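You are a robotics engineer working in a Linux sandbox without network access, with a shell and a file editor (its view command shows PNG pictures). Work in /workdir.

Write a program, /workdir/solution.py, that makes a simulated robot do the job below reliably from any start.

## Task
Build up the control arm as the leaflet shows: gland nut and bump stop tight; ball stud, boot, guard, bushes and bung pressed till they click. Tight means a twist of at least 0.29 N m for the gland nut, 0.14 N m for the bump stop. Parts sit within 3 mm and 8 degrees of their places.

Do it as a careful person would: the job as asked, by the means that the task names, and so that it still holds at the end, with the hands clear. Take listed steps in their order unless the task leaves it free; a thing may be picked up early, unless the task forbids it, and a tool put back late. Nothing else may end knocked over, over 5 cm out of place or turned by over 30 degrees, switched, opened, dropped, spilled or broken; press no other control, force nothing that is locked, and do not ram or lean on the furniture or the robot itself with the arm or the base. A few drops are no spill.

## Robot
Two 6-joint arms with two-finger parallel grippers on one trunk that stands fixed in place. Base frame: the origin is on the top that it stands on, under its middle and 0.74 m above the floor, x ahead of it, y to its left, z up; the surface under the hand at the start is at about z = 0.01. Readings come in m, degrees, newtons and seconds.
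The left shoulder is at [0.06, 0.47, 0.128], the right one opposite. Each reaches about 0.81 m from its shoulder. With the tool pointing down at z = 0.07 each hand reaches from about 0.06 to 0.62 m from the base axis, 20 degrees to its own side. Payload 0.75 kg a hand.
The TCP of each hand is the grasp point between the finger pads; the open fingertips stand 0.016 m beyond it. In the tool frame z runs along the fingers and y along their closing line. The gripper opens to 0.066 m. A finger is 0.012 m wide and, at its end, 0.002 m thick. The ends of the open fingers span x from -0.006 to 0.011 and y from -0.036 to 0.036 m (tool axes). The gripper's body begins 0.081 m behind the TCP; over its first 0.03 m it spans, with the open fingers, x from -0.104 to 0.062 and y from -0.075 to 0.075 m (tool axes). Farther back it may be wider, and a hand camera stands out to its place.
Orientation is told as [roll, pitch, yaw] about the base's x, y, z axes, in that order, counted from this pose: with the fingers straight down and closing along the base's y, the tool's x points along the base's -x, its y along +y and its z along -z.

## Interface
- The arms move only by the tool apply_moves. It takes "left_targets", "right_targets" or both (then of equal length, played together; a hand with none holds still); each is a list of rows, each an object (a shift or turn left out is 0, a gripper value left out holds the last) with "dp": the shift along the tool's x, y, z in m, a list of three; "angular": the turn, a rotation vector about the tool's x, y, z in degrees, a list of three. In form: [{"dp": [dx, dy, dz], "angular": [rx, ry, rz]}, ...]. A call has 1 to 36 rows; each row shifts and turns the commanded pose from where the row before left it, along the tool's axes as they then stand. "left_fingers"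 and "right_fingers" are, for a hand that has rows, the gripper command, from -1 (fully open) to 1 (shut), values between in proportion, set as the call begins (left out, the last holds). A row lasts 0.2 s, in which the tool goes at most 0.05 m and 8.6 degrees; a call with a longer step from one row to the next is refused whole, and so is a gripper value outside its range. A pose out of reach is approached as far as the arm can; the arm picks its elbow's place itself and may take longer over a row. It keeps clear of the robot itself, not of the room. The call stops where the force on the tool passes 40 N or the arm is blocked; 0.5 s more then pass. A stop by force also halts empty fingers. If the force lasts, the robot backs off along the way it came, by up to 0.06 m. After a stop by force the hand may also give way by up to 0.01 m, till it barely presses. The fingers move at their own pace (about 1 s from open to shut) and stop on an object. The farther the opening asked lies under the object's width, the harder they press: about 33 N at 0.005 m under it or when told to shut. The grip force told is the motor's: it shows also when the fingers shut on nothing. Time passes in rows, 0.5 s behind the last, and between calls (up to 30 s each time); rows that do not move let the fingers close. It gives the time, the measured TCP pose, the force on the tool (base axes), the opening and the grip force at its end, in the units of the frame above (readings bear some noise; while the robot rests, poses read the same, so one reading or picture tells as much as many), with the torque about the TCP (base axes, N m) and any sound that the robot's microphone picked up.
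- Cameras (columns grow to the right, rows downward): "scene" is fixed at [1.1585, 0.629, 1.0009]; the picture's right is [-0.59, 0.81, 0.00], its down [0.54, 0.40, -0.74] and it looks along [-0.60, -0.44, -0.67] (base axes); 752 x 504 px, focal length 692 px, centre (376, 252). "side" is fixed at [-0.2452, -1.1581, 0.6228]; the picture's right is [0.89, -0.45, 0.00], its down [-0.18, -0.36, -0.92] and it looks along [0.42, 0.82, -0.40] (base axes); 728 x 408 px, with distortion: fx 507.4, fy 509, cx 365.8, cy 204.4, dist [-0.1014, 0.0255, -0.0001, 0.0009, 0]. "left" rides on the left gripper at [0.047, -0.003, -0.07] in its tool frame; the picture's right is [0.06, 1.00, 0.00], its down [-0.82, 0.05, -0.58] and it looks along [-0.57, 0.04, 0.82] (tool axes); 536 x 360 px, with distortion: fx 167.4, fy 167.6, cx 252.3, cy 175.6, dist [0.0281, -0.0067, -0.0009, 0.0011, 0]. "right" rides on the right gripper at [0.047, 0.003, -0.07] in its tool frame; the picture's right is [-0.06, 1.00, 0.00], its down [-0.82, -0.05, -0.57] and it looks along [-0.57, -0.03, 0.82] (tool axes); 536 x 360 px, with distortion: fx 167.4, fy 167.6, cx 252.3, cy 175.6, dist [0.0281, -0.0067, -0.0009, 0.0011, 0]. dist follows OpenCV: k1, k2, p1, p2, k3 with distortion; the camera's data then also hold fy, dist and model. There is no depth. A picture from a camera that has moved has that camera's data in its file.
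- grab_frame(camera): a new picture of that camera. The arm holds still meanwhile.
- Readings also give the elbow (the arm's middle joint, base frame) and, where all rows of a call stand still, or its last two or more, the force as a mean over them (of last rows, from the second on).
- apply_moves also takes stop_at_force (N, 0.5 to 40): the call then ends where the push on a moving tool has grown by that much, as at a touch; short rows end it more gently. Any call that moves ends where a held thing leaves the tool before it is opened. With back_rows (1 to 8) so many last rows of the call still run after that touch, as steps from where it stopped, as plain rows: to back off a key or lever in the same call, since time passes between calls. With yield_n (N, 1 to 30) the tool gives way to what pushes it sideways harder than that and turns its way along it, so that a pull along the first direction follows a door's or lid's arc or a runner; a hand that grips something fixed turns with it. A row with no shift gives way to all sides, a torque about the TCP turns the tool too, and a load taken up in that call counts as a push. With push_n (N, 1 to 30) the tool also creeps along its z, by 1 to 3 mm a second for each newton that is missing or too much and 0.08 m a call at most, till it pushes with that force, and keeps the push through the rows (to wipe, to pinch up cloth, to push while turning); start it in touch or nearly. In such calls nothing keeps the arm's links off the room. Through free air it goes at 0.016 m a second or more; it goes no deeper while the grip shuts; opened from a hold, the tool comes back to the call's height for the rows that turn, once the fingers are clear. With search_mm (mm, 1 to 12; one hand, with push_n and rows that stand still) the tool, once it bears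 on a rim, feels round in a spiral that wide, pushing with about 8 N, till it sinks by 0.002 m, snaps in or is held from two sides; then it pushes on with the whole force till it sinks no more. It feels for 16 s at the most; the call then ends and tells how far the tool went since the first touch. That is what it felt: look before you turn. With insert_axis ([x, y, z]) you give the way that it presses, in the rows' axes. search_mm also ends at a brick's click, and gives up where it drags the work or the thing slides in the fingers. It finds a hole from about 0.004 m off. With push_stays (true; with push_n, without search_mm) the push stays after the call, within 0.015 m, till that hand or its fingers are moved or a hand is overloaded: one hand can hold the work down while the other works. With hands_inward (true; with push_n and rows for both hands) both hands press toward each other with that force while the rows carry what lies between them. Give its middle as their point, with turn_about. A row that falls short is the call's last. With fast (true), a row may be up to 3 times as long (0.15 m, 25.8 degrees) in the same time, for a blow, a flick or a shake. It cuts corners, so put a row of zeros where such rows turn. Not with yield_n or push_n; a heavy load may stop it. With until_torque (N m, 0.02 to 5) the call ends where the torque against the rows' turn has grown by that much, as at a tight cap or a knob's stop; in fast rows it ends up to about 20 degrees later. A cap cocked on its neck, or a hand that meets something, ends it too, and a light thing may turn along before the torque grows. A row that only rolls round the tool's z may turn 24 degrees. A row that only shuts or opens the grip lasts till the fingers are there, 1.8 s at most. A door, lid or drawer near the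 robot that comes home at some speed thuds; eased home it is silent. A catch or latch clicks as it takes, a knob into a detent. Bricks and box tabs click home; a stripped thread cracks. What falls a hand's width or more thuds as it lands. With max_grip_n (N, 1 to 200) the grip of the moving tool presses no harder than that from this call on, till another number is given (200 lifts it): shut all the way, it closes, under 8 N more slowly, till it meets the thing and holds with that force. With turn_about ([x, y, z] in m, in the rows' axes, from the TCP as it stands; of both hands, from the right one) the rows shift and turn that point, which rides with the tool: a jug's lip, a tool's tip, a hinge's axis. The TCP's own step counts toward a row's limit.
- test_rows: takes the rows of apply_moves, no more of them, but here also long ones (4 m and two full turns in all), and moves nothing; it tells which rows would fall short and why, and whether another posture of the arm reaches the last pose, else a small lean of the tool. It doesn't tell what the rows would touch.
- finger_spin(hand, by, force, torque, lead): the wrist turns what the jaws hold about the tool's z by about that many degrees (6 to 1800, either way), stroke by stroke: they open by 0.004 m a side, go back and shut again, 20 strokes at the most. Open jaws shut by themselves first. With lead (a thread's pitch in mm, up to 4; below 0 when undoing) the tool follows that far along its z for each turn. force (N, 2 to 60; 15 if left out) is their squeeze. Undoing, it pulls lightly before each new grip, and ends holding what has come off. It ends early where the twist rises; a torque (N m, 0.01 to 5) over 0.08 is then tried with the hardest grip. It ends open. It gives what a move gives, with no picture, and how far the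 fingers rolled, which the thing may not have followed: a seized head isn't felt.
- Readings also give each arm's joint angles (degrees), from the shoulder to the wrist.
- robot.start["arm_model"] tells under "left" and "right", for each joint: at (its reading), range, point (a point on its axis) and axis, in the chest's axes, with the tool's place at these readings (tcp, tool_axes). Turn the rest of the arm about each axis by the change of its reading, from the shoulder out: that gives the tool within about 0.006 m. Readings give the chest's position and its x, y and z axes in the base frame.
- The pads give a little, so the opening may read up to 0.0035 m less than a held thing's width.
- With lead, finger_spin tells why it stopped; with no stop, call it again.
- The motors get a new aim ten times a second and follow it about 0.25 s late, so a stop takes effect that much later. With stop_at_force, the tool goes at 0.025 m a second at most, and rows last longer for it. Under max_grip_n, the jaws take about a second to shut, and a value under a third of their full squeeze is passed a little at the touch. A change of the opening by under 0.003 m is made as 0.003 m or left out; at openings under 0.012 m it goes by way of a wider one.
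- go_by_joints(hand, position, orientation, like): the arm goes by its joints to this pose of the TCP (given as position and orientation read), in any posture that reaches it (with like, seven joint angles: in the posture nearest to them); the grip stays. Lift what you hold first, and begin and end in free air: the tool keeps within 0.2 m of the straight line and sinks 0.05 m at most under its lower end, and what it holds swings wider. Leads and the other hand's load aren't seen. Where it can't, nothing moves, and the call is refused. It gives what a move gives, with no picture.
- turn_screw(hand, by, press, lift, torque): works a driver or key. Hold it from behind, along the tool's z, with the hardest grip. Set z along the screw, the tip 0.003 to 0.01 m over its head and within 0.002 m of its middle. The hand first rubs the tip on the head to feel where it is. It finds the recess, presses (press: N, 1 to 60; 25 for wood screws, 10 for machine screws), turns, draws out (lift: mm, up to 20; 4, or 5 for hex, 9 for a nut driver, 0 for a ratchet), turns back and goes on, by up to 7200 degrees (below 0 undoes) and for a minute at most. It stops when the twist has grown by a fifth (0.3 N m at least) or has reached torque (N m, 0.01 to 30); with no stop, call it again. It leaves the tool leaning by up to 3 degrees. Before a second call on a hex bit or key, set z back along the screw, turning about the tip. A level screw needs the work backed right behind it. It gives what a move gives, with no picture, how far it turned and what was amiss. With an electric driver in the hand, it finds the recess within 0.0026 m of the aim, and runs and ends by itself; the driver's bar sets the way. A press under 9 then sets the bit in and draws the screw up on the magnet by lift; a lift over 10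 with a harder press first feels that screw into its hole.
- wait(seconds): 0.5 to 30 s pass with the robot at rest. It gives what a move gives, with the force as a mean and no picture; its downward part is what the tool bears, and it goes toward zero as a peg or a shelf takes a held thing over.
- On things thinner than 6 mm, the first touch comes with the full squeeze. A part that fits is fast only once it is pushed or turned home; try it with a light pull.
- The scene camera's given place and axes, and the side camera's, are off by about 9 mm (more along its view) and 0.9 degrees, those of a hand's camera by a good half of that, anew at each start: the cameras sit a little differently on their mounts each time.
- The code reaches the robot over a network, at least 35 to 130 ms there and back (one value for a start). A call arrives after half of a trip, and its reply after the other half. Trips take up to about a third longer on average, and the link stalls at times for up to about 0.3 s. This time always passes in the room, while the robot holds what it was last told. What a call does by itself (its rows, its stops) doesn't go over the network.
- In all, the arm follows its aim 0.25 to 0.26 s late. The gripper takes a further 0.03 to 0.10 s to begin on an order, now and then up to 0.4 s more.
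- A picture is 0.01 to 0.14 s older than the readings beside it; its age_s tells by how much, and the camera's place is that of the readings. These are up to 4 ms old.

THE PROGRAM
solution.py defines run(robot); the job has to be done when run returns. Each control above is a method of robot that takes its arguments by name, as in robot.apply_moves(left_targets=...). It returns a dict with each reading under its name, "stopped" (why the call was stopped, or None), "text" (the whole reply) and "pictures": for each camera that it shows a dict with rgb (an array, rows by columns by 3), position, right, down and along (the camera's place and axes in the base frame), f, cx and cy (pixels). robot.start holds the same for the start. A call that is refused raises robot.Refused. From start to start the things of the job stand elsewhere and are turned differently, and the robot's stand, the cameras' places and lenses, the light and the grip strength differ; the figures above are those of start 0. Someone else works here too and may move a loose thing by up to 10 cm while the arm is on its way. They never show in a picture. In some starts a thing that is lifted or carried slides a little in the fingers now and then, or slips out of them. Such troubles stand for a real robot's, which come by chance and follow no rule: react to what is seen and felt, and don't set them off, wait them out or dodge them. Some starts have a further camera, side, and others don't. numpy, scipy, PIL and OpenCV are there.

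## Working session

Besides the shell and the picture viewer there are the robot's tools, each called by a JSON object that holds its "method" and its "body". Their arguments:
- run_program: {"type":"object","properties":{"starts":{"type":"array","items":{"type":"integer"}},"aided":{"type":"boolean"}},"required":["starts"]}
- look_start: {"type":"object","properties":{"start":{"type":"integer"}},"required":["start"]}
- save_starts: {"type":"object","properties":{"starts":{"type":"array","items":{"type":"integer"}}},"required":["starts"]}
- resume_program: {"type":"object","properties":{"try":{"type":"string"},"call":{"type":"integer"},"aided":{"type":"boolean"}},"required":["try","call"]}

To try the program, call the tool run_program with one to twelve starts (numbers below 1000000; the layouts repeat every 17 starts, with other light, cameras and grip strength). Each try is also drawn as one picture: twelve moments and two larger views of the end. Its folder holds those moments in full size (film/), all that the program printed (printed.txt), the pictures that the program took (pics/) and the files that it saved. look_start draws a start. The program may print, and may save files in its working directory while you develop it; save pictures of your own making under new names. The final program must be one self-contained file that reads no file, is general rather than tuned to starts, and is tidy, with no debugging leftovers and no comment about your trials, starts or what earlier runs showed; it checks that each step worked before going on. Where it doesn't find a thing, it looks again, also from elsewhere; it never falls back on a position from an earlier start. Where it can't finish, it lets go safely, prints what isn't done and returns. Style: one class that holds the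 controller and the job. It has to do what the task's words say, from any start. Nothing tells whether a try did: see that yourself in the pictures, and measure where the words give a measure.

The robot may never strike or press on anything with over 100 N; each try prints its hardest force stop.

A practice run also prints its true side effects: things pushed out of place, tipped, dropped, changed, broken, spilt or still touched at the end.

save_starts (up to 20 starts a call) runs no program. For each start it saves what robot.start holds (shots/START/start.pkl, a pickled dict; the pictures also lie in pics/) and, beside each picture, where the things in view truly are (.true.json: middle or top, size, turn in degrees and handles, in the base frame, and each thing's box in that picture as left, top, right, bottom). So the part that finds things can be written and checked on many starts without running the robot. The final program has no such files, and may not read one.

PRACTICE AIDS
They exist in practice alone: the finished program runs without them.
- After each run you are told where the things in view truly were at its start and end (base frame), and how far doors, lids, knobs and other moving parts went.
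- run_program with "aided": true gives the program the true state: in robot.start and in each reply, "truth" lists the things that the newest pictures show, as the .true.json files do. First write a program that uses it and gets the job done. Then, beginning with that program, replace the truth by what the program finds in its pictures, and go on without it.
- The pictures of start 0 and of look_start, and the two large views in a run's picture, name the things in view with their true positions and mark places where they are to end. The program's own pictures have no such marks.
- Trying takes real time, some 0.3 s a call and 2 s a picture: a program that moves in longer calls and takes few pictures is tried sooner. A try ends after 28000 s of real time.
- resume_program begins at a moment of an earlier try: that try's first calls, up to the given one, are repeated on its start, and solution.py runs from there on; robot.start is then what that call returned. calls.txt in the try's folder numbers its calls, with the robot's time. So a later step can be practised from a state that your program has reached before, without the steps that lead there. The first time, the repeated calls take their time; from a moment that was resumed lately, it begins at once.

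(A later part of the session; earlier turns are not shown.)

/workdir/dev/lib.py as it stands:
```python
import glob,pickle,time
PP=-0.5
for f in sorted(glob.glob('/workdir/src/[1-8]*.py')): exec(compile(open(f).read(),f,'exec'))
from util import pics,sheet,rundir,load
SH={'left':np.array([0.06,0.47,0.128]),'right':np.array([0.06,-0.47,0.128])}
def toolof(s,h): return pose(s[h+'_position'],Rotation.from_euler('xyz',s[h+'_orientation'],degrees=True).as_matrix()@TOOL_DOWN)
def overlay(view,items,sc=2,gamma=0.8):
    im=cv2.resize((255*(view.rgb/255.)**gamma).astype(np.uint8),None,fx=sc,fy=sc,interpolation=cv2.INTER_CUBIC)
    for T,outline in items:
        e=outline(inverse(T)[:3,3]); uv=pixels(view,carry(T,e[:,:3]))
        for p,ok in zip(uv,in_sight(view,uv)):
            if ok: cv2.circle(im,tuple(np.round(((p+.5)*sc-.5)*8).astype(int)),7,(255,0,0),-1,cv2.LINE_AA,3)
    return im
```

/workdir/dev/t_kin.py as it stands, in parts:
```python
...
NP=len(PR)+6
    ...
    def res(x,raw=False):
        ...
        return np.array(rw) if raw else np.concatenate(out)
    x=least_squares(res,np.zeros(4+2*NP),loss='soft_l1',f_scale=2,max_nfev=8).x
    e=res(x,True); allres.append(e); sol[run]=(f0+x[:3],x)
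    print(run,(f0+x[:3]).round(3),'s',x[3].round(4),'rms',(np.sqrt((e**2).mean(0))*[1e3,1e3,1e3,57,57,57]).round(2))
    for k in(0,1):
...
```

```bash
cd /workdir/dev; python3 - <<'EOF'
s=open('t_kin.py').read()
s=s.replace("    x=least_squares(res,np.zeros(4+2*NP),loss='soft_l1',f_scale=2,max_nfev=8).x\n","""    x=np.zeros(4+2*NP)
    for it in range(3):
        r0=res(x); J=np.stack([(res(x+e)-r0)/1e-6 for e in np.eye(len(x))*1e-6],1); w=np.ones(len(r0))
        for _ in range(6):
            d=-np.linalg.solve((J.T*w)@J,J.T@(w*r0)); w=1/(1+((r0+J@d)/4)**2)
        x+=d
""").replace("np.sqrt((e**2).mean(0))","np.median(abs(e),0)*1.5")
open('t_kin.py','w').write(s)
EOF
python3 t_kin.py
```

```text
(4, 0) [ 0.377 -0.109 -0.013] s -0.0046 rms [0.3  0.47 0.58 0.24 0.17 0.12]
     [-0.3  0.3 -0.6 -1.6 -2.2  0.7] [-0.02  0.03 -0.18 -1.65 -0.  ] [-0.2 -0.6 -0.1 -0.3 -0.1 -0.2]
     [-1.1  0.2 -0.5  1.2  0.5  1.6] [-0.02  0.02  0.02  0.05 -0.03] [-0.5  0.3  0.1 -0.2 -0.1 -0. ]
(4, 17) [ 0.377 -0.109 -0.014] s -0.0049 rms [0.53 0.41 0.86 0.22 0.2  0.11]
     [-0.2  0.  -0.4 -1.5 -2.2  0.8] [ 0.    0.   -0.43 -1.32 -0.01] [ 0.1 -0.1 -0.2 -0.4  0.1 -0.1]
     [-1.2  0.1 -0.5  1.2  0.4  1.3] [-0.01  0.07  0.06 -0.    0.01] [-0.1 -0.3 -0.1  0.1  0.2 -0. ]
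(5, 1) [ 0.374 -0.008 -0.003] s -0.0068 rms [0.8  0.54 0.66 0.22 0.3  0.2 ]
     [ 1.9 -0.5  0.7 -5.7 -0.9  2.5] [-0.01 -0.    0.06 -0.93  0.01] [ 0.  -0.2  0.1 -0.1 -0.1 -0.1]
     [-0.2 -0.1  0.3  0.1 -0.6 -3.9] [0.01 0.03 0.35 0.4  0.02] [-0.3  0.1  0.2 -0.5 -0.1 -0.1]
(5, 2) [0.323 0.044 0.002] s -0.0033 rms [0.31 0.23 0.72 0.08 0.18 0.04]
     [ 1.  -0.3  0.  -2.8  0.2 -2. ] [-0.    0.01 -0.14 -0.64  0.  ] [-0.1 -0.3 -0.2  0.1 -0.1  0.1]
     [ 0.1 -0.3  0.3 -0.  -0.9 -1.3] [-0.01  0.02  0.22 -0.42 -0.  ] [-0.1  0.1 -0.  -0.1 -0.   0. ]
(5, 4) [ 0.366 -0.005 -0.001] s -0.0014 rms [0.71 1.17 0.85 0.26 0.24 0.1 ]
     [-1.   0.7 -0.2  3.   2.2  2.9] [-0.05 -0.02 -0.45 -0.11 -0.01] [ 0.2  0.5 -0.1 -0.2  0.1 -0.1]
     [ 0.8  0.9 -0.6 -2.9  3.1  2.2] [-0.03 -0.07  0.19  0.56  0.01] [-0.  -0.5  0.3 -0.   0.1 -0.1]
(5, 5) [0.319 0.043 0.002] s -0.0025 rms [0.49 0.71 0.94 0.19 0.25 0.08]
     [ 1.1 -0.4  0.7 -2.6  0.7 -0.7] [-0.01 -0.01 -0.55 -0.3  -0.01] [ 0.2  0.4  0.  -0.1  0.1  0. ]
     [ 0.9  0.3  0.1 -2.8  0.4  1.8] [-0.01 -0.03  0.08  0.18  0.01] [-0.1 -0.3  0.   0.   0.  -0.1]
(5, 6) [ 0.274 -0.103  0.011] s -0.0053 rms [0.55 1.12 0.85 0.26 0.24 0.09]
     [ 1.6 -0.   0.3 -2.2  1.6 -0.3] [-0.07  0.   -0.16  1.06  0.  ] [-0.1 -0.1 -0.1  0.  -0.1  0. ]
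     [ 0.7 -0.3 -0.  -0.2 -1.6 -1.3] [ 0.03  0.06 -0.12  0.05  0.02] [ 0.4 -0.   0.1 -0.2  0.2 -0. ]
(5, 8) [ 0.37  -0.106  0.004] s -0.0019 rms [0.71 0.6  0.79 0.11 0.3  0.05]
     [ 0.7  0.6 -0.4 -1.6  2.3  3.6] [-0.03 -0.02 -0.16 -0.41  0.01] [-0.1  0.  -0.1  0.1 -0.1 -0. ]
     [ 1.6  0.3  0.1 -3.7  0.1 -0.4] [-0.   -0.02 -0.01 -0.7   0.03] [-0.1 -0.   0.1 -0.3  0.1 -0.1]
(5, 9) [ 0.375  0.094 -0.012] s 0.0001 rms [0.81 0.98 0.8  0.24 0.17 0.13]
     [-1.6  0.5 -0.6  3.1 -1.3 -1.7] [-0.01 -0.01  0.02 -0.13 -0.03] [ 0.1 -0.2 -0.2 -0.1 -0.2 -0. ]
     [-0.5  0.5 -0.3 -0.4  1.1  3.2] [-0.05 -0.01  0.33  0.13 -0.  ] [-0.1 -0.1  0.2 -0.   0.  -0.1]
(5, 10) [ 0.265 -0.058 -0.01 ] s -0.0028 rms [0.68 0.81 0.42 0.25 0.23 0.07]
     [ 0.7 -0.3  0.1 -2.8  1.  -0.2] [ 0.    0.01 -0.15 -0.31  0.01] [-0.1 -0.2 -0.3 -0.2  0.1 -0.1]
     [ 0.4  0.3 -0.5 -2.7  4.4  2.1] [-0.01  0.02 -0.03  0.55  0.02] [ 0.2  0.2  0.  -0.2 -0.1 -0.1]
(5, 11) [ 0.278 -0.106 -0.002] s -0.0014 rms [0.96 0.68 1.29 0.09 0.3  0.16]
     [-0.2  0.2 -0.2  0.4 -1.4  0.5] [-0.02 -0.02 -0.24 -1.17  0.  ] [ 0.2  0.   0.  -0.   0.1 -0. ]
     [ 0.8  0.4 -0.4 -3.1 -1.   1.2] [-0.03 -0.   -0.07 -0.37  0.05] [-0.1 -0.3  0.2  0.1 -0.4 -0. ]
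(5, 12) [ 0.369 -0.105 -0.001] s -0.0018 rms [0.82 0.77 0.6  0.23 0.26 0.16]
     [-1.   0.4 -0.1  2.5  0.8 -1.8] [-0.01 -0.01  0.02  0.16  0.03] [-0.1 -0.  -0.   0.1  0.   0.1]
     [ 0.1  0.5 -0.2 -0.   1.3  4.4] [-0.02 -0.03  0.26  0.23  0.03] [-0.1  0.1  0.2  0.1  0.2 -0. ]
(5, 14) [ 0.325 -0.055  0.003] s 0.0017 rms [0.55 1.03 1.14 0.16 0.2  0.07]
     [-0.6  0.5 -0.2  2.5  0.3  1.9] [-0.05 -0.03 -0.3  -0.09 -0.01] [ 0.2  0.3  0.1 -0.   0.1 -0. ]
     [ 2.3  1.2 -0.4 -6.1 -1.4 -0.5] [-0.08 -0.04 -0.17  0.55 -0.  ] [-0.  -0.3  0.1 -0.1  0.1 -0.1]
(5, 16) [ 0.369 -0.106  0.   ] s 0.0012 rms [0.31 0.7  1.27 0.19 0.19 0.08]
     [-0.2  0.  -0.2  0.6  1.3 -2.4] [-0.01  0.    0.15 -0.04 -0.02] [ 0.1 -0.1 -0.2  0.  -0.   0. ]
     [ 1.3  0.2 -0.6 -3.4  1.3 -4.5] [0.01 0.02 0.34 0.18 0.01] [-0.  -0.1  0.   0.5  0.2  0.2]
```

```bash
cd /workdir && ls -la . src dev runs && cat src/10_geometry.py
```

```text
.:
total 44
drwxr-xr-x  9 agent agent 4096 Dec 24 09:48 .
drwxr-xr-x 22 root  root  4096 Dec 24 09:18 ..
drwxr-xr-x  2 agent agent 4096 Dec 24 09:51 dev
drwxr-xr-x  2 agent agent 4096 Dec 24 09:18 pics
drwxr-xr-x 18 agent agent 4096 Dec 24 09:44 runs
drwxr-xr-x 19 agent agent 4096 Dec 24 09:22 shots
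-rw-r--r--  1 agent agent 3880 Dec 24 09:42 solution.py
drwxr-xr-x  2 agent agent 4096 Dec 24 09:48 src
drwxr-xr-x  3 agent agent 4096 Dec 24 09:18 start0
drwxr-xr-x  2 agent agent 4096 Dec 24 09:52 tmp

dev:
total 80
drwxr-xr-x 2 agent agent 4096 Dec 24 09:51 .
drwxr-xr-x 9 agent agent 4096 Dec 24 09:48 ..
-rw-r--r-- 1 agent agent  909 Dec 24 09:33 ba1.py
-rw-r--r-- 1 agent agent  427 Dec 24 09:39 ba2.py
-rw-r--r-- 1 agent agent 2773 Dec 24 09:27 base.py
-rw-r--r-- 1 agent agent  947 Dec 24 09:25 e1.py
-rw-r--r-- 1 agent agent 1879 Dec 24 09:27 e2.py
-rw-r--r-- 1 agent agent 1107 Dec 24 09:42 e3.py
-rw-r--r-- 1 agent agent 2464 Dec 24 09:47 finger.py
-rw-r--r-- 1 agent agent 6735 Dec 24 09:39 fixfit.py
-rw-r--r-- 1 agent agent 4777 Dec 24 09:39 geo.py
-rw-r--r-- 1 agent agent 1426 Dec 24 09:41 kf1.py
-rw-r--r-- 1 agent agent 1717 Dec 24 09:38 kf2.py
-rw-r--r-- 1 agent agent  726 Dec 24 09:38 kin.py
-rw-r--r-- 1 agent agent  791 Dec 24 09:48 lib.py
-rw-r--r-- 1 agent agent 2629 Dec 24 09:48 t_cal.py
-rw-r--r-- 1 agent agent 1999 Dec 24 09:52 t_kin.py
-rw-r--r-- 1 agent agent 1303 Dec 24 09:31 util.py

runs:
total 72
drwxr-xr-x 18 agent agent 4096 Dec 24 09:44 .
drwxr-xr-x  9 agent agent 4096 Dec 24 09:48 ..
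drwxr-xr-x  4 agent agent 4096 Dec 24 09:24 002_start0
drwxr-xr-x  4 agent agent 4096 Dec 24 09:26 003_start0
drwxr-xr-x  4 agent agent 4096 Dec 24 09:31 004_start0
drwxr-xr-x  4 agent agent 4096 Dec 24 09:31 004_start17
drwxr-xr-x  4 agent agent 4096 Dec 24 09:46 005_start1
drwxr-xr-x  4 agent agent 4096 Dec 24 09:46 005_start10
drwxr-xr-x  4 agent agent 4096 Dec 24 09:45 005_start11
drwxr-xr-x  4 agent agent 4096 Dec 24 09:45 005_start12
drwxr-xr-x  4 agent agent 4096 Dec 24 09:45 005_start14
drwxr-xr-x  4 agent agent 4096 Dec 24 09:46 005_start16
drwxr-xr-x  4 agent agent 4096 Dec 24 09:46 005_start2
drwxr-xr-x  4 agent agent 4096 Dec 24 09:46 005_start4
drwxr-xr-x  4 agent agent 4096 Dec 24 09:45 005_start5
drwxr-xr-x  4 agent agent 4096 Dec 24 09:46 005_start6
drwxr-xr-x  4 agent agent 4096 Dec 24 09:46 005_start8
drwxr-xr-x  4 agent agent 4096 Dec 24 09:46 005_start9

src:
total 40
drwxr-xr-x 2 agent agent  4096 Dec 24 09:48 .
drwxr-xr-x 9 agent agent  4096 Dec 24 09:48 ..
-rw-r--r-- 1 agent agent  4563 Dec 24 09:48 10_geometry.py
-rw-r--r-- 1 agent agent 16500 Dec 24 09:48 20_vision.py
-rw-r--r-- 1 agent agent  3773 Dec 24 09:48 30_things.py
"""Builds up the control arm: ball joint, bushes, sleeves, bump stop and bung.

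Every thing is found by fitting its outline to the edges in the hand cameras'
pictures. The clamped arm on its plate also serves as the gauge against which
each robot arm's joint errors are measured.
"""
from functools import partial
from types import SimpleNamespace

import cv2
import numpy as np
from scipy.spatial.transform import Rotation

MM = 0.001
DEG = np.pi / 180
X_AXIS, Y_AXIS, Z_AXIS = np.eye(3)
HANDS = ("left", "right")


# ---------------------------------------------------------------- poses

def turn(vector):
    """The rotation matrix of a rotation vector."""
    return cv2.Rodrigues(np.asarray(vector, float))[0]


def turn_vector(rotation):
    return Rotation.from_matrix(rotation).as_rotvec()


def pose(position=(0, 0, 0), rotation=np.eye(3)):
    result = np.eye(4)
    result[:3, :3], result[:3, 3] = rotation, position
    return result


def inverse(frame):
    return pose(-frame[:3, :3].T @ frame[:3, 3], frame[:3, :3].T)


def nudge(twist):
    """The pose given by three shifts and a rotation vector."""
    return pose(twist[:3], turn(twist[3:6]))


def twist_of(frame):
    return np.r_[frame[:3, 3], turn_vector(frame[:3, :3])]


def on_table(x, y, yaw=0.0):
    return pose((x, y, 0), turn(Z_AXIS * yaw))


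def carry(frame, points):
    return points @ frame[:3, :3].T + frame[:3, 3]


def raised(frame, height):
    return pose(Z_AXIS * height) @ frame


def adjoint(frame):
    """Takes a twist in a frame's own axes into the axes that it is given in."""
    rotation = frame[:3, :3]
    return np.block([[rotation, np.cross(np.eye(3), frame[:3, 3]) @ rotation],
                     [np.zeros((3, 3)), rotation]])


def spread(shift, angle, frame=np.eye(4)):
    """A twist's covariance, from deviations (mm, degrees) in a frame's axes."""
    scale = np.r_[np.ones(3) * shift * MM, np.ones(3) * angle * DEG]
    root = adjoint(frame) * scale
    return root @ root.T


def unit(vectors):
    return vectors / (np.linalg.norm(vectors, axis=-1, keepdims=True) + 1e-12)


# ---------------------------------------------------------------- the arm

TOOL_DOWN = np.diag([-1.0, 1.0, -1.0])
JOINT_AXES = np.array([Z_AXIS, Y_AXIS, Y_AXIS, Z_AXIS, Y_AXIS, Z_AXIS])
LINKS = np.array([[0.05955, 0, 0.3], [0, 0, 0.2], [0, 0, 0.1], [0, 0, 0.1048],
                  [0, 0, 0.095]])
LINK_WEIGHTS = np.array([8.0, 5.0, 4.0, 2.0, 6.0])
MIRROR = {"left": np.array([-1, 1, 1, -1, 1, -1]), "right": np.ones(6)}


def arm_chain(shoulder, joints):
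    """The tool's pose, and each joint's axis and a point on it."""
    rotation, points, axes = turn(Z_AXIS * joints[0]), [shoulder] * 2, [Z_AXIS]
    for axis, link, angle in zip(JOINT_AXES[1:], LINKS, joints[1:]):
        axes.append(rotation @ axis)
        rotation = rotation @ turn(axis * angle)
        points.append(points[-1] + rotation @ link)
    return pose(points[-1], rotation), np.array(axes), np.array(points[:-1])


def jacobian(shoulder, joints):
    """The tool's shift and turn, in base axes, for a turn of each joint."""
    tool, axes, points = arm_chain(shoulder, joints)
    return np.c_[np.cross(axes, tool[:3, 3] - points), axes].T


def weight_torques(shoulder, joints):
    """Roughly what the arm's own weight loads each joint with."""
    tool, axes, points = arm_chain(shoulder, joints)
    middles = np.r_[(points[1:-1] + points[2:]) / 2, [points[-1] - 0.02 * tool[:3, 0]]]
    return np.array([LINK_WEIGHTS[max(j - 1, 0):]
                     @ np.cross(Z_AXIS, middles[max(j - 1, 0):] - points[j]) @ axes[j]
                     for j in range(6)])


def wrist_offset(shoulder, tool):
    return tool[:3, 3] - tool[:3, 2] * LINKS[3:, 2].sum() - shoulder


def arm_joints(shoulder, tool):
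    """The joint angles for a tool pose, with the elbow up and the wrist bent down."""
    wrist = wrist_offset(shoulder, tool)
    upper, fore = np.linalg.norm(LINKS[0]), LINKS[1:3, 2].sum()
    bend = np.arccos(np.clip((wrist @ wrist - upper ** 2 - fore ** 2) / (2 * upper * fore), -1, 1))
    crank = np.arctan2(LINKS[0, 0], LINKS[0, 2])
    waist = np.arctan2(wrist[1], wrist[0])
    lean = (np.arctan2(np.hypot(*wrist[:2]), wrist[2])
            - np.arctan2(fore * np.sin(bend), upper + fore * np.cos(bend)))
    rest = (turn(Z_AXIS * waist) @ turn(Y_AXIS * (lean + bend))).T @ tool[:3, :3]
    return np.array([waist, lean - crank, bend + crank, np.arctan2(rest[1, 2], rest[0, 2]),
                     np.arccos(np.clip(rest[2, 2], -1, 1)), np.arctan2(rest[2, 1], -rest[2, 0])])
```

```bash
cd /workdir && cat src/20_vision.py src/30_things.py
```

```text
# ---------------------------------------------------------------- pictures

OPPONENT = np.array([[0.33, 0.34, 0.33], [0.9, -0.9, 0], [-0.6, -0.6, 1.2]], np.float32)
DIRECTIONS = 16


def make_view(picture):
    """A picture with its lens and its read pose, as brightness and two hues."""
    u, _, v = np.linalg.svd(np.c_[picture["right"], picture["down"], picture["along"]])
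    rgb = np.asarray(picture["rgb"], np.float32)
    return SimpleNamespace(
        rgb=rgb, image=rgb @ OPPONENT.T, read=pose(picture["position"], u @ v),
        focal=np.array([picture["f"], picture.get("fy", picture["f"])]),
        centre=np.array([picture["cx"], picture["cy"]]) + PP,
        lens=np.array(picture.get("dist", np.zeros(5))),
        masked=np.zeros(rgb.shape[:2], bool), slopes={})


def pixels(view, points):
    """Where points, given in the camera's axes, show in the picture."""
    depth = np.maximum(points[..., 2], 1e-3)
    x, y = points[..., 0] / depth, points[..., 1] / depth
    k1, k2, p1, p2, k3 = view.lens
    r2 = np.minimum(x * x + y * y, 4.5)
    gain = 1 + r2 * (k1 + r2 * (k2 + r2 * k3)) + np.clip(2 * (p1 * y + p2 * x), -0.1, 0.1)
    return np.stack([x * gain + p2 * r2, y * gain + p1 * r2], -1) * view.focal + view.centre


def pixel_index(view, spots):
    """Rows and columns; spots outside fall on the picture's masked border."""
    rows, columns = view.masked.shape
    return (np.clip(spots[..., 1] + 0.5, 0, rows - 1).astype(int),
            np.clip(spots[..., 0] + 0.5, 0, columns - 1).astype(int))


def in_sight(view, spots):
    return ~view.masked[pixel_index(view, spots)]


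def sample(image, spots):
    spots = spots.astype(np.float32)
    return cv2.remap(image, spots[..., 0], spots[..., 1], cv2.INTER_LINEAR,
                     borderMode=cv2.BORDER_REPLICATE)


def cover(view, bodies, margin):
    """The pixels that convex bodies (corners in the camera's axes) take up."""
    area = np.zeros(view.masked.shape, np.uint8)
    for corners in bodies:
        spots = np.clip(pixels(view, corners), -20000, 20000)
        cv2.fillConvexPoly(area, cv2.convexHull(np.round(spots).astype(np.int32)), 1)
    return cv2.dilate(area, cv2.getStructuringElement(cv2.MORPH_ELLIPSE, (2 * margin + 1,) * 2)) > 0


def project_edges(view, points, tangents):
    """Edge points in the picture, and their outward normals there."""
    spots = pixels(view, points)
    along = unit(pixels(view, points + 1e-4 * tangents) - spots)
    return spots, np.stack([-along[..., 1], along[..., 0]], -1)


def find_edges(view, spots, normals, polarity, reach):
    """For each spot: how far along its normal the picture's edge lies, how clear
    it is, and whether it gets brighter there (polarity tells what is expected)."""
    steps = np.arange(-reach - 1, reach + 1.01, 0.5)
    lines = spots[:, None] + steps[:, None] * normals[:, None]
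    sideways = (normals[:, ::-1] * [1, -1])[:, None]
    profile = sum(sample(view.image, lines + k * sideways) for k in (-1, 0, 1)) / 3
    change, places = profile[:, 3:] - profile[:, :-3], (steps[3:] + steps[:-3]) / 2
    slope = np.linalg.norm(change, axis=2)
    peaks = np.zeros_like(slope)
    peaks[:, 1:-1] = (slope[:, 1:-1] >= slope[:, :-2]) & (slope[:, 1:-1] > slope[:, 2:])
    peaks *= np.where(polarity[:, None] * change[..., 0] < -0.3 * slope, 0.1, 1)
    contrast = slope / (30 + (profile[:, 3:, 0] + profile[:, :-3, 0]) / 2)
    merit = peaks * contrast / (contrast + 0.25) * np.exp(-0.8 * (places / reach) ** 2)
    rows, best = np.arange(len(spots)), np.clip(merit.argmax(1), 1, len(places) - 2)
    before, top, after = (slope[rows, best + k] for k in (-1, 0, 1))
    fine = np.clip(0.25 * (before - after) / np.minimum(before - 2 * top + after, -1e-6), -0.25, 0.25)
    strength = contrast[rows, best] ** 2
    return (places[best] + fine, peaks[rows, best] * strength / (strength + 0.08 ** 2),
            change[rows, best, 0] / (top + 1e-6))


def fit_outline(view, guess, outline, doubt, reach):
    """Moves a thing's pose in the camera's axes till its outline lies on edges.

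    outline(eye) gives the edges seen from a point, doubt is the covariance of the
    guess in the thing's axes, reach the first search range in pixels. The result's
    support is the share of the outline in sight that lies on an edge.
    """
    prior = np.zeros((7, 7))
    prior[:6, :6], prior[6, 6] = np.linalg.inv(doubt), 1 / 0.12 ** 2
    found = SimpleNamespace(pose=guess, support=0.0, seen=0.0, count=0.0, knowledge=np.zeros((6, 6)))
    rounds = 4 + int(4 * np.log(reach / 2))
    for width in np.r_[np.geomspace(reach, 2, rounds), 2]:
        edges = outline(inverse(found.pose)[:3, 3])
        spots, normals = project_edges(view, carry(found.pose, edges[:, :3]),
                                       edges[:, 3:6] @ found.pose[:3, :3].T)
        seen = in_sight(view, spots)
        if seen.sum() < 8:
            found.support = found.seen = found.count = 0.0
            break
        found.seen = edges[seen, 6].sum() / edges[:, 6].sum()
        edges, spots, normals = edges[seen], spots[seen], normals[seen]
        offsets, clarity, rising = find_edges(view, spots, normals, edges[:, 7], width)
        by_shift = np.stack([((pixels(view, carry(found.pose, edges[:, :3] + 1e-5 * axis)) - spots)
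                              * normals).sum(1) / 1e-5 for axis in np.eye(3)], 1)
        slopes = np.c_[by_shift, np.cross(edges[:, :3], by_shift), rising]
        pull = prior @ np.r_[twist_of(inverse(guess) @ found.pose), 0]
        step = np.zeros(7)
        for scale in (1.0, 0.5, 0.25, 0.25):
            weights = clarity * edges[:, 6] / (1 + ((offsets - slopes @ step) / (scale * width)) ** 2)
            knowledge = (slopes.T * weights) @ slopes * (2 / width) ** 2
            step = np.linalg.solve(knowledge + prior, slopes.T @ (weights * offsets) * (2 / width) ** 2 - pull)
        on_edge = (np.abs(offsets - slopes @ step) < 0.9) * np.minimum(2 * clarity, 1)
        found.pose, found.knowledge = found.pose @ nudge(step), knowledge[:6, :6]
        found.count = on_edge @ edges[:, 6]
        found.support = found.count / edges[:, 6].sum()
    return found


def slope_maps(view, slack):
    """For each direction: how clearly an edge runs within slack pixels, across which
    the picture gets brighter that way; then the same for edges of either kind."""
    if slack not in view.slopes:
        smooth = cv2.GaussianBlur(view.image, (0, 0), 0.9)
        across, down = cv2.Sobel(smooth, -1, 1, 0) / 8, cv2.Sobel(smooth, -1, 0, 1) / 8
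        disc = cv2.getStructuringElement(cv2.MORPH_ELLIPSE, (2 * slack + 1,) * 2)
        maps = np.zeros((DIRECTIONS,) + view.masked.shape, np.float32)
        for k in range(DIRECTIONS // 2):
            cos, sin = (np.float32(f(2 * np.pi * k / DIRECTIONS)) for f in (np.cos, np.sin))
            change = across * cos + down * sin
            slope = np.linalg.norm(change, axis=2)
            clear = np.maximum(slope - 1.5 * np.linalg.norm(down * cos - across * sin, axis=2), 0)
            clear = clear / (clear + 0.02 * (30 + smooth[..., 0]))
            for index, sign in ((k, 1), (k + DIRECTIONS // 2, -1)):
                fitting = clear * (sign * change[..., 0] > -0.3 * slope) * ~view.masked
                maps[index] = cv2.GaussianBlur(cv2.dilate(fitting, disc), (0, 0), 0.6 * slack)
        view.slopes[slack] = np.r_[maps, np.maximum(maps, np.roll(maps, DIRECTIONS // 2, 0))]
    return view.slopes[slack]


def rate_places(view, edges, places, slack):
    """How well an outline matches at each place (x, y, yaw) on the table: the summed
    edge clarity and the share of the outline that is in sight."""
    maps, to_camera = slope_maps(view, slack), inverse(view.camera)
    weights = edges[:, 6] / edges[:, 6].sum()
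    matches, shares = [], []
    for batch in np.array_split(places, 1 + len(places) * len(edges) // 100000):
        turns = to_camera[:3, :3] @ Rotation.from_rotvec(batch[:, 2:] * Z_AXIS).as_matrix()
        turns = turns.transpose(0, 2, 1)
        points = edges[:, :3] @ turns + carry(to_camera, batch * [1, 1, 0])[:, None]
        spots, normals = project_edges(view, points, edges[:, 3:6] @ turns)
        angle = np.arctan2(normals[..., 1], normals[..., 0]) + np.pi * (edges[:, 7] < 0)
        layer = np.round(angle * DIRECTIONS / (2 * np.pi)).astype(int) % DIRECTIONS
        rows, columns = pixel_index(view, spots)
        seen = ~view.masked[rows, columns]
        matches.append((maps[layer + DIRECTIONS * (edges[:, 7] == 0), rows, columns] * seen) @ weights)
        shares.append(seen @ weights)
    return np.concatenate(matches), np.concatenate(shares)


def grid(*ranges):
    return np.stack(np.meshgrid(*ranges, indexing="ij"), -1).reshape(-1, len(ranges))


def best_places(places, scores, apart, count):
    """The best places that differ by more than apart in some coordinate."""
    chosen, scores = [], scores.copy()
    while len(chosen) < count and len(scores) and scores.max() > 0:
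        chosen.append(places[scores.argmax()])
        scores[(np.abs(places - chosen[-1]) < apart).all(1)] = 0
    return chosen


# ---------------------------------------------------------------- outlines
# An outline is an array of edge points. Its columns are the position, the tangent
# (anticlockwise round the thing as seen), a weight, and the polarity: 1 where the
# picture should be brighter outside, -1 where darker, 0 where either may be.

def edge_rows(points, tangents, weight, polarity):
    rows = np.empty((len(points), 8))
    rows[:, :3], rows[:, 3:6], rows[:, 6], rows[:, 7] = points, tangents, weight, polarity
    return rows[rows[:, 6] > 0]


def line_edges(start, end, count, polarity, weight=1.0):
    start, end = np.asarray(start, float), np.asarray(end, float)
    return edge_rows(start + np.outer((np.arange(count) + 0.5) / count, end - start),
                     unit(end - start), weight, polarity)


def spokes(count):
    """Level unit vectors all round, and the tangents that go with them."""
    angles = np.arange(count) * 2 * np.pi / count
    outward = np.c_[np.cos(angles), np.sin(angles), np.zeros(count)]
    return outward, outward[:, [1, 0, 2]] * [-1, 1, 1]


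def rounded(points, outward, upward, eye, radius):
    """Where the silhouette of a level edge runs if the edge is rounded off."""
    sight = unit(np.c_[((eye - points) * outward).sum(1), eye[2] - points[:, 2]])
    return points + radius * ((np.abs(sight[:, 1:]) - 1) * outward
                              + (np.abs(sight[:, :1]) - 1) * upward * Z_AXIS)


def post_edges(post, eye):
    """The edges of an upright cylinder, which may be bored."""
    outward, tangents = spokes(int(np.clip(post.radius / 0.6 / MM, 8, 40)))
    rim = post.centre + post.radius * outward
    near = ((eye - rim) * outward).sum(1) > 0
    edges = [edge_rows(rounded(rim + post.top * Z_AXIS, outward, 1, eye, post.rounding), tangents,
                       np.where(near, post.near_weight, 1), np.where(near, -1, post.polarity)),
             edge_rows(rounded(rim + post.foot * Z_AXIS, outward, -1, eye, post.rounding), tangents,
                       near * post.foot_weight, post.polarity),
             edge_rows(post.centre + post.bore * outward + post.top * Z_AXIS, tangents,
                       0.5 * (post.bore > 0), 1)]
    away = (eye - post.centre) * [1, 1, 0]
    if np.linalg.norm(away) > 1.25 * post.radius and post.top - post.foot > 6 * MM:
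        for side in (-1, 1):
            angle = side * np.arccos(post.radius / np.linalg.norm(away))
            flank = post.centre + post.radius * turn(Z_AXIS * angle) @ unit(away)
            ends = (flank + post.foot * Z_AXIS, flank + post.top * Z_AXIS)[::side]
            edges.append(line_edges(*ends, int((post.top - post.foot) / 0.005) + 1, post.polarity))
    return np.vstack(edges) * [1, 1, 1, 1, 1, 1, post.weight, 1]


def slab_edges(slab, eye):
    """The silhouette of a level slab: the foot of its near sides, the top of the far."""
    edges = [np.empty((0, 8))]
    for start, end, outward, count in zip(slab.corners, np.roll(slab.corners, -1, 0),
                                          slab.outward, slab.counts):
        if count:
            near = (eye - start) @ outward > 0
            level = Z_AXIS * (slab.foot if near else slab.top)
            line = line_edges(start + level, end + level, count, 1 if near else slab.polarity)
            line[:, :3] = rounded(line[:, :3], outward, -1 if near else 1, eye, slab.rounding)
            edges.append(line)
    return np.vstack(edges)


def hides(solid, points, eye, margin=MM):
    """Which points a post or slab hides from the eye."""
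    rays = eye - points
    levels = (np.array([[solid.foot + 0.5 * MM], [solid.top - 0.8 * MM]]) - points[:, 2]) / rays[:, 2]
    enter, leave = np.maximum(levels.min(0), 0), np.minimum(levels.max(0), 1)
    if hasattr(solid, "radius"):
        offset, run = (points - solid.centre)[:, :2], rays[:, :2]
        a, b = (run * run).sum(1) + 1e-12, (offset * run).sum(1)
        root = np.sqrt(np.maximum(b * b - a * ((offset * offset).sum(1) - (solid.radius + margin) ** 2), 0))
        return np.minimum(leave, (root - b) / a) > np.maximum(enter, -(root + b) / a)
    speed = rays @ solid.outward.T + 1e-12
    crossing = ((solid.corners * solid.outward).sum(1) + margin - points @ solid.outward.T) / speed
    return (np.minimum(leave, np.where(speed > 0, crossing, 1).min(1))
            > np.maximum(enter, np.where(speed < 0, crossing, 0).max(1)))


def solids_outline(solids, eye):
    """The edges of posts and slabs that none of the others hides."""
    each = [(post_edges if hasattr(solid, "radius") else slab_edges)(solid, eye) for solid in solids]
    edges, owner = np.vstack(each), np.repeat(np.arange(len(each)), [len(e) for e in each])
    hidden = np.any([hides(solid, edges[:, :3], eye) & (owner != k) for k, solid in enumerate(solids)], 0)
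    return edges[~hidden]


def turned_outline(kind, eye):
    """The silhouette and the visible rims of a turned part."""
    outward, tangents = spokes(48)
    radius, height = kind.profile.T
    run, rise = np.diff(kind.profile, axis=0).T
    # Each band's normal is (rise, -run); the foot and the top close the profile.
    normal = unit(np.r_[[[0, -1]], np.c_[rise, -run], [[0, 1]]])
    base = np.r_[kind.profile[:1], kind.profile]
    facing = normal[:, :1] * (outward @ eye - base[:, :1]) + normal[:, 1:] * (eye[2] - base[:, 1:]) > 0
    ring, spoke = np.nonzero(facing[:-1] != facing[1:])
    convex = normal[:-1, 0] * normal[1:, 1] - normal[:-1, 1] * normal[1:, 0] > 0
    points = [radius[ring, None] * outward[spoke] + height[ring, None] * Z_AXIS]
    sense = np.sign((eye[2] - height[ring]) * (normal[ring, 0] + normal[ring + 1, 0])
                    - (outward[spoke] @ eye - radius[ring]) * (normal[ring, 1] + normal[ring + 1, 1]))
    edges = [edge_rows(points[0], tangents[spoke] * sense[:, None],
                       convex[ring] * radius[ring] / kind.radius, kind.polarity)]
    distance, bearing = np.hypot(*eye[:2]) + 1e-9, np.arctan2(eye[1], eye[0])
    for k in np.flatnonzero(rise > 0.9 * MM):
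        cosine = (radius[k] + run[k] / rise[k] * (eye[2] - height[k])) / distance
        if abs(cosine) < 0.95:
            length = np.hypot(run[k], rise[k]) * np.sqrt(1 - cosine ** 2) * distance / np.linalg.norm(eye)
            share = length * 48 / (2 * np.pi * kind.radius)
            for side in (-1, 1):
                angle = bearing + side * np.arccos(cosine)
                ends = [(r * np.cos(angle), r * np.sin(angle), z) for r, z in kind.profile[k:k + 2]]
                edges.append(line_edges(*ends[::side], int(share) + 1, kind.polarity, share / (int(share) + 1)))
    for r, z, polarity, weight in kind.rims:
        # A rim of the profile counts here only where it is no silhouette.
        at = np.flatnonzero(np.hypot(radius - r, height - z) < 1e-6)
        shown = facing[at[0]] & facing[at[0] + 1] if len(at) else (eye[2] - z) * (z - kind.height / 2) > 0
        edges.append(edge_rows(r * outward + z * Z_AXIS, tangents * np.sign(eye[2] - z),
                               shown * weight * r / kind.radius, polarity))
    edges = np.vstack(edges)
    rays = eye - edges[:, :3]
    along = (kind.slices[:, 1] - edges[:, 2:3]) / (rays[:, 2:] + 1e-9)
    passing = np.hypot(edges[:, :1] + along * rays[:, :1], edges[:, 1:2] + along * rays[:, 1:2])
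    return edges[~((along > 1e-3) & (passing < kind.slices[:, 0] - 0.1 * MM)).any(1)]


# ---------------------------------------------------------------- the things (mm)

def post(x, y, radius, foot, top, bore=0, rounding=0, polarity=1, near_weight=0.0,
         foot_weight=1.0, weight=1.0):
    return SimpleNamespace(centre=np.array([x, y, 0]) * MM, radius=radius * MM, foot=foot * MM,
                           top=top * MM, bore=bore * MM, rounding=rounding * MM, polarity=polarity,
                           near_weight=near_weight, foot_weight=foot_weight, weight=weight)


def slab(corners, foot, top, counts, rounding=0, polarity=1):
    corners = np.c_[corners, np.zeros(len(corners))] * MM
    outward = np.cross(unit(np.roll(corners, -1, 0) - corners), Z_AXIS)
    return SimpleNamespace(corners=corners, outward=outward, foot=foot * MM, top=top * MM,
                           counts=counts, rounding=rounding * MM, polarity=polarity)


# The fixture's axes: from the middle of its plate's foot, y towards the ball joint.
HOUSING, SMALL_EYE, LARGE_EYE = (-37.6, 155.9), (-62.4, -80.0), (62.7, -150.4)
PAD, BOSS = (-39.2, 60.6), (14.8, -70.1)
FIXTURE = [
    slab([(-107, -200), (107, -200), (107, 200), (-107, 200)], 0, 10.1, (40, 70, 40, 70), 0.4, 0),
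    slab([(-58.6, 130), (-57.9, 48), (-18.7, 48), (-19.1, 130)], 31.3, 51, (20, 0, 20, 0), 1.9),
    slab([(-57.5, 40), (-78.4, -55), (-20, -55), (-20, 40)], 31.3, 51, (20, 0, 0, 0), 1.9),
    slab([(-5.9, -75), (31.9, -136), (65.4, -115), (-2.4, -12)], 31.3, 51, (12, 0, 24, 0), 1.9),
    slab([(-37.2, -2.6), (57.3, -2.6), (57.3, 14.2), (-37.2, 14.2)], 51, 59.5, (16, 3, 16, 3)),
    slab([(22, -6), (56, -6), (56, 18), (22, 18)], 10, 50, (0, 0, 0, 0)),
    post(*HOUSING, 26.6, 31.4, 53.4, rounding=1.2),
    post(*HOUSING, 21.6, 53.4, 63.5, bore=18.1, polarity=-1, foot_weight=0),
    post(*SMALL_EYE, 26.1, 23.2, 57.6, bore=19.3, rounding=-1.2, near_weight=0.2),
    post(*LARGE_EYE, 29.8, 23.2, 57.6, bore=23.2, rounding=-1.2, near_weight=0.2),
    post(*PAD, 18, 51, 54.3, polarity=0, near_weight=0.5, foot_weight=0),
    post(*PAD, 3.8, 54.3, 62, polarity=-1),
    post(*BOSS, 14, 51, 61.9, bore=6.8, near_weight=0.5),
] + [post(x, y, 6.7, 10.1, 14.8, polarity=0, weight=0.3) for x in (-93.8, 93.8) for y in (-186.8, 186.8)]

# A finger in the tool's axes, with y counted outward from its pad.
FINGER = np.array([(x, y, z) for z, xs, ys in ((16, (-1.6, 8.3), (0, 2)), (-30, (-18.4, 18), (4.6, 22.3)),
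                                               (-45, (-24, 20), (6, 25)), (-78, (-22, 20), (4, 26)))
                   for x in xs for y in ys]) * MM
KNUCKLE = grid((0, 26), (0, 26), (-45, -62)) * MM


def both_fingers(points, opening):
    return [(points + Y_AXIS * opening / 2) * [1, side, 1] for side in (-1, 1)]


def finger_outline(opening, _eye):
    corners = np.array([(14.7, 16.1, -16.5), (8.5, 2.5, 14.4), (7.3, 0, 15.8), (-0.6, 0, 15.9),
                        (-2.2, 0.2, 14.1), (-21.3, 5.5, -38)]) * MM
    return np.vstack([line_edges(*finger[k:k + 2][::side], count, 1)
                      for side, finger in zip((-1, 1), both_fingers(corners, opening))
                      for k, count in ((0, 20), (2, 6), (4, 24))])


def turned(profile, rims, polarity, **traits):
    """A turned part: its profile (radius, height) from the foot up, and the rims
    that show as edges (radius, height, polarity, weight)."""
    profile = np.array(profile, float) * MM
    slices = np.vstack([np.linspace(a, b, 2 + int((b[1] - a[1]) / 0.003))
                        for a, b in zip(profile, profile[1:])])
    return SimpleNamespace(profile=profile, slices=slices, radius=profile[:, 0].max(),
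                           height=profile[-1, 1], polarity=polarity,
                           rims=[(r * MM, z * MM, sign, weight) for r, z, sign, weight in rims], **traits)
```

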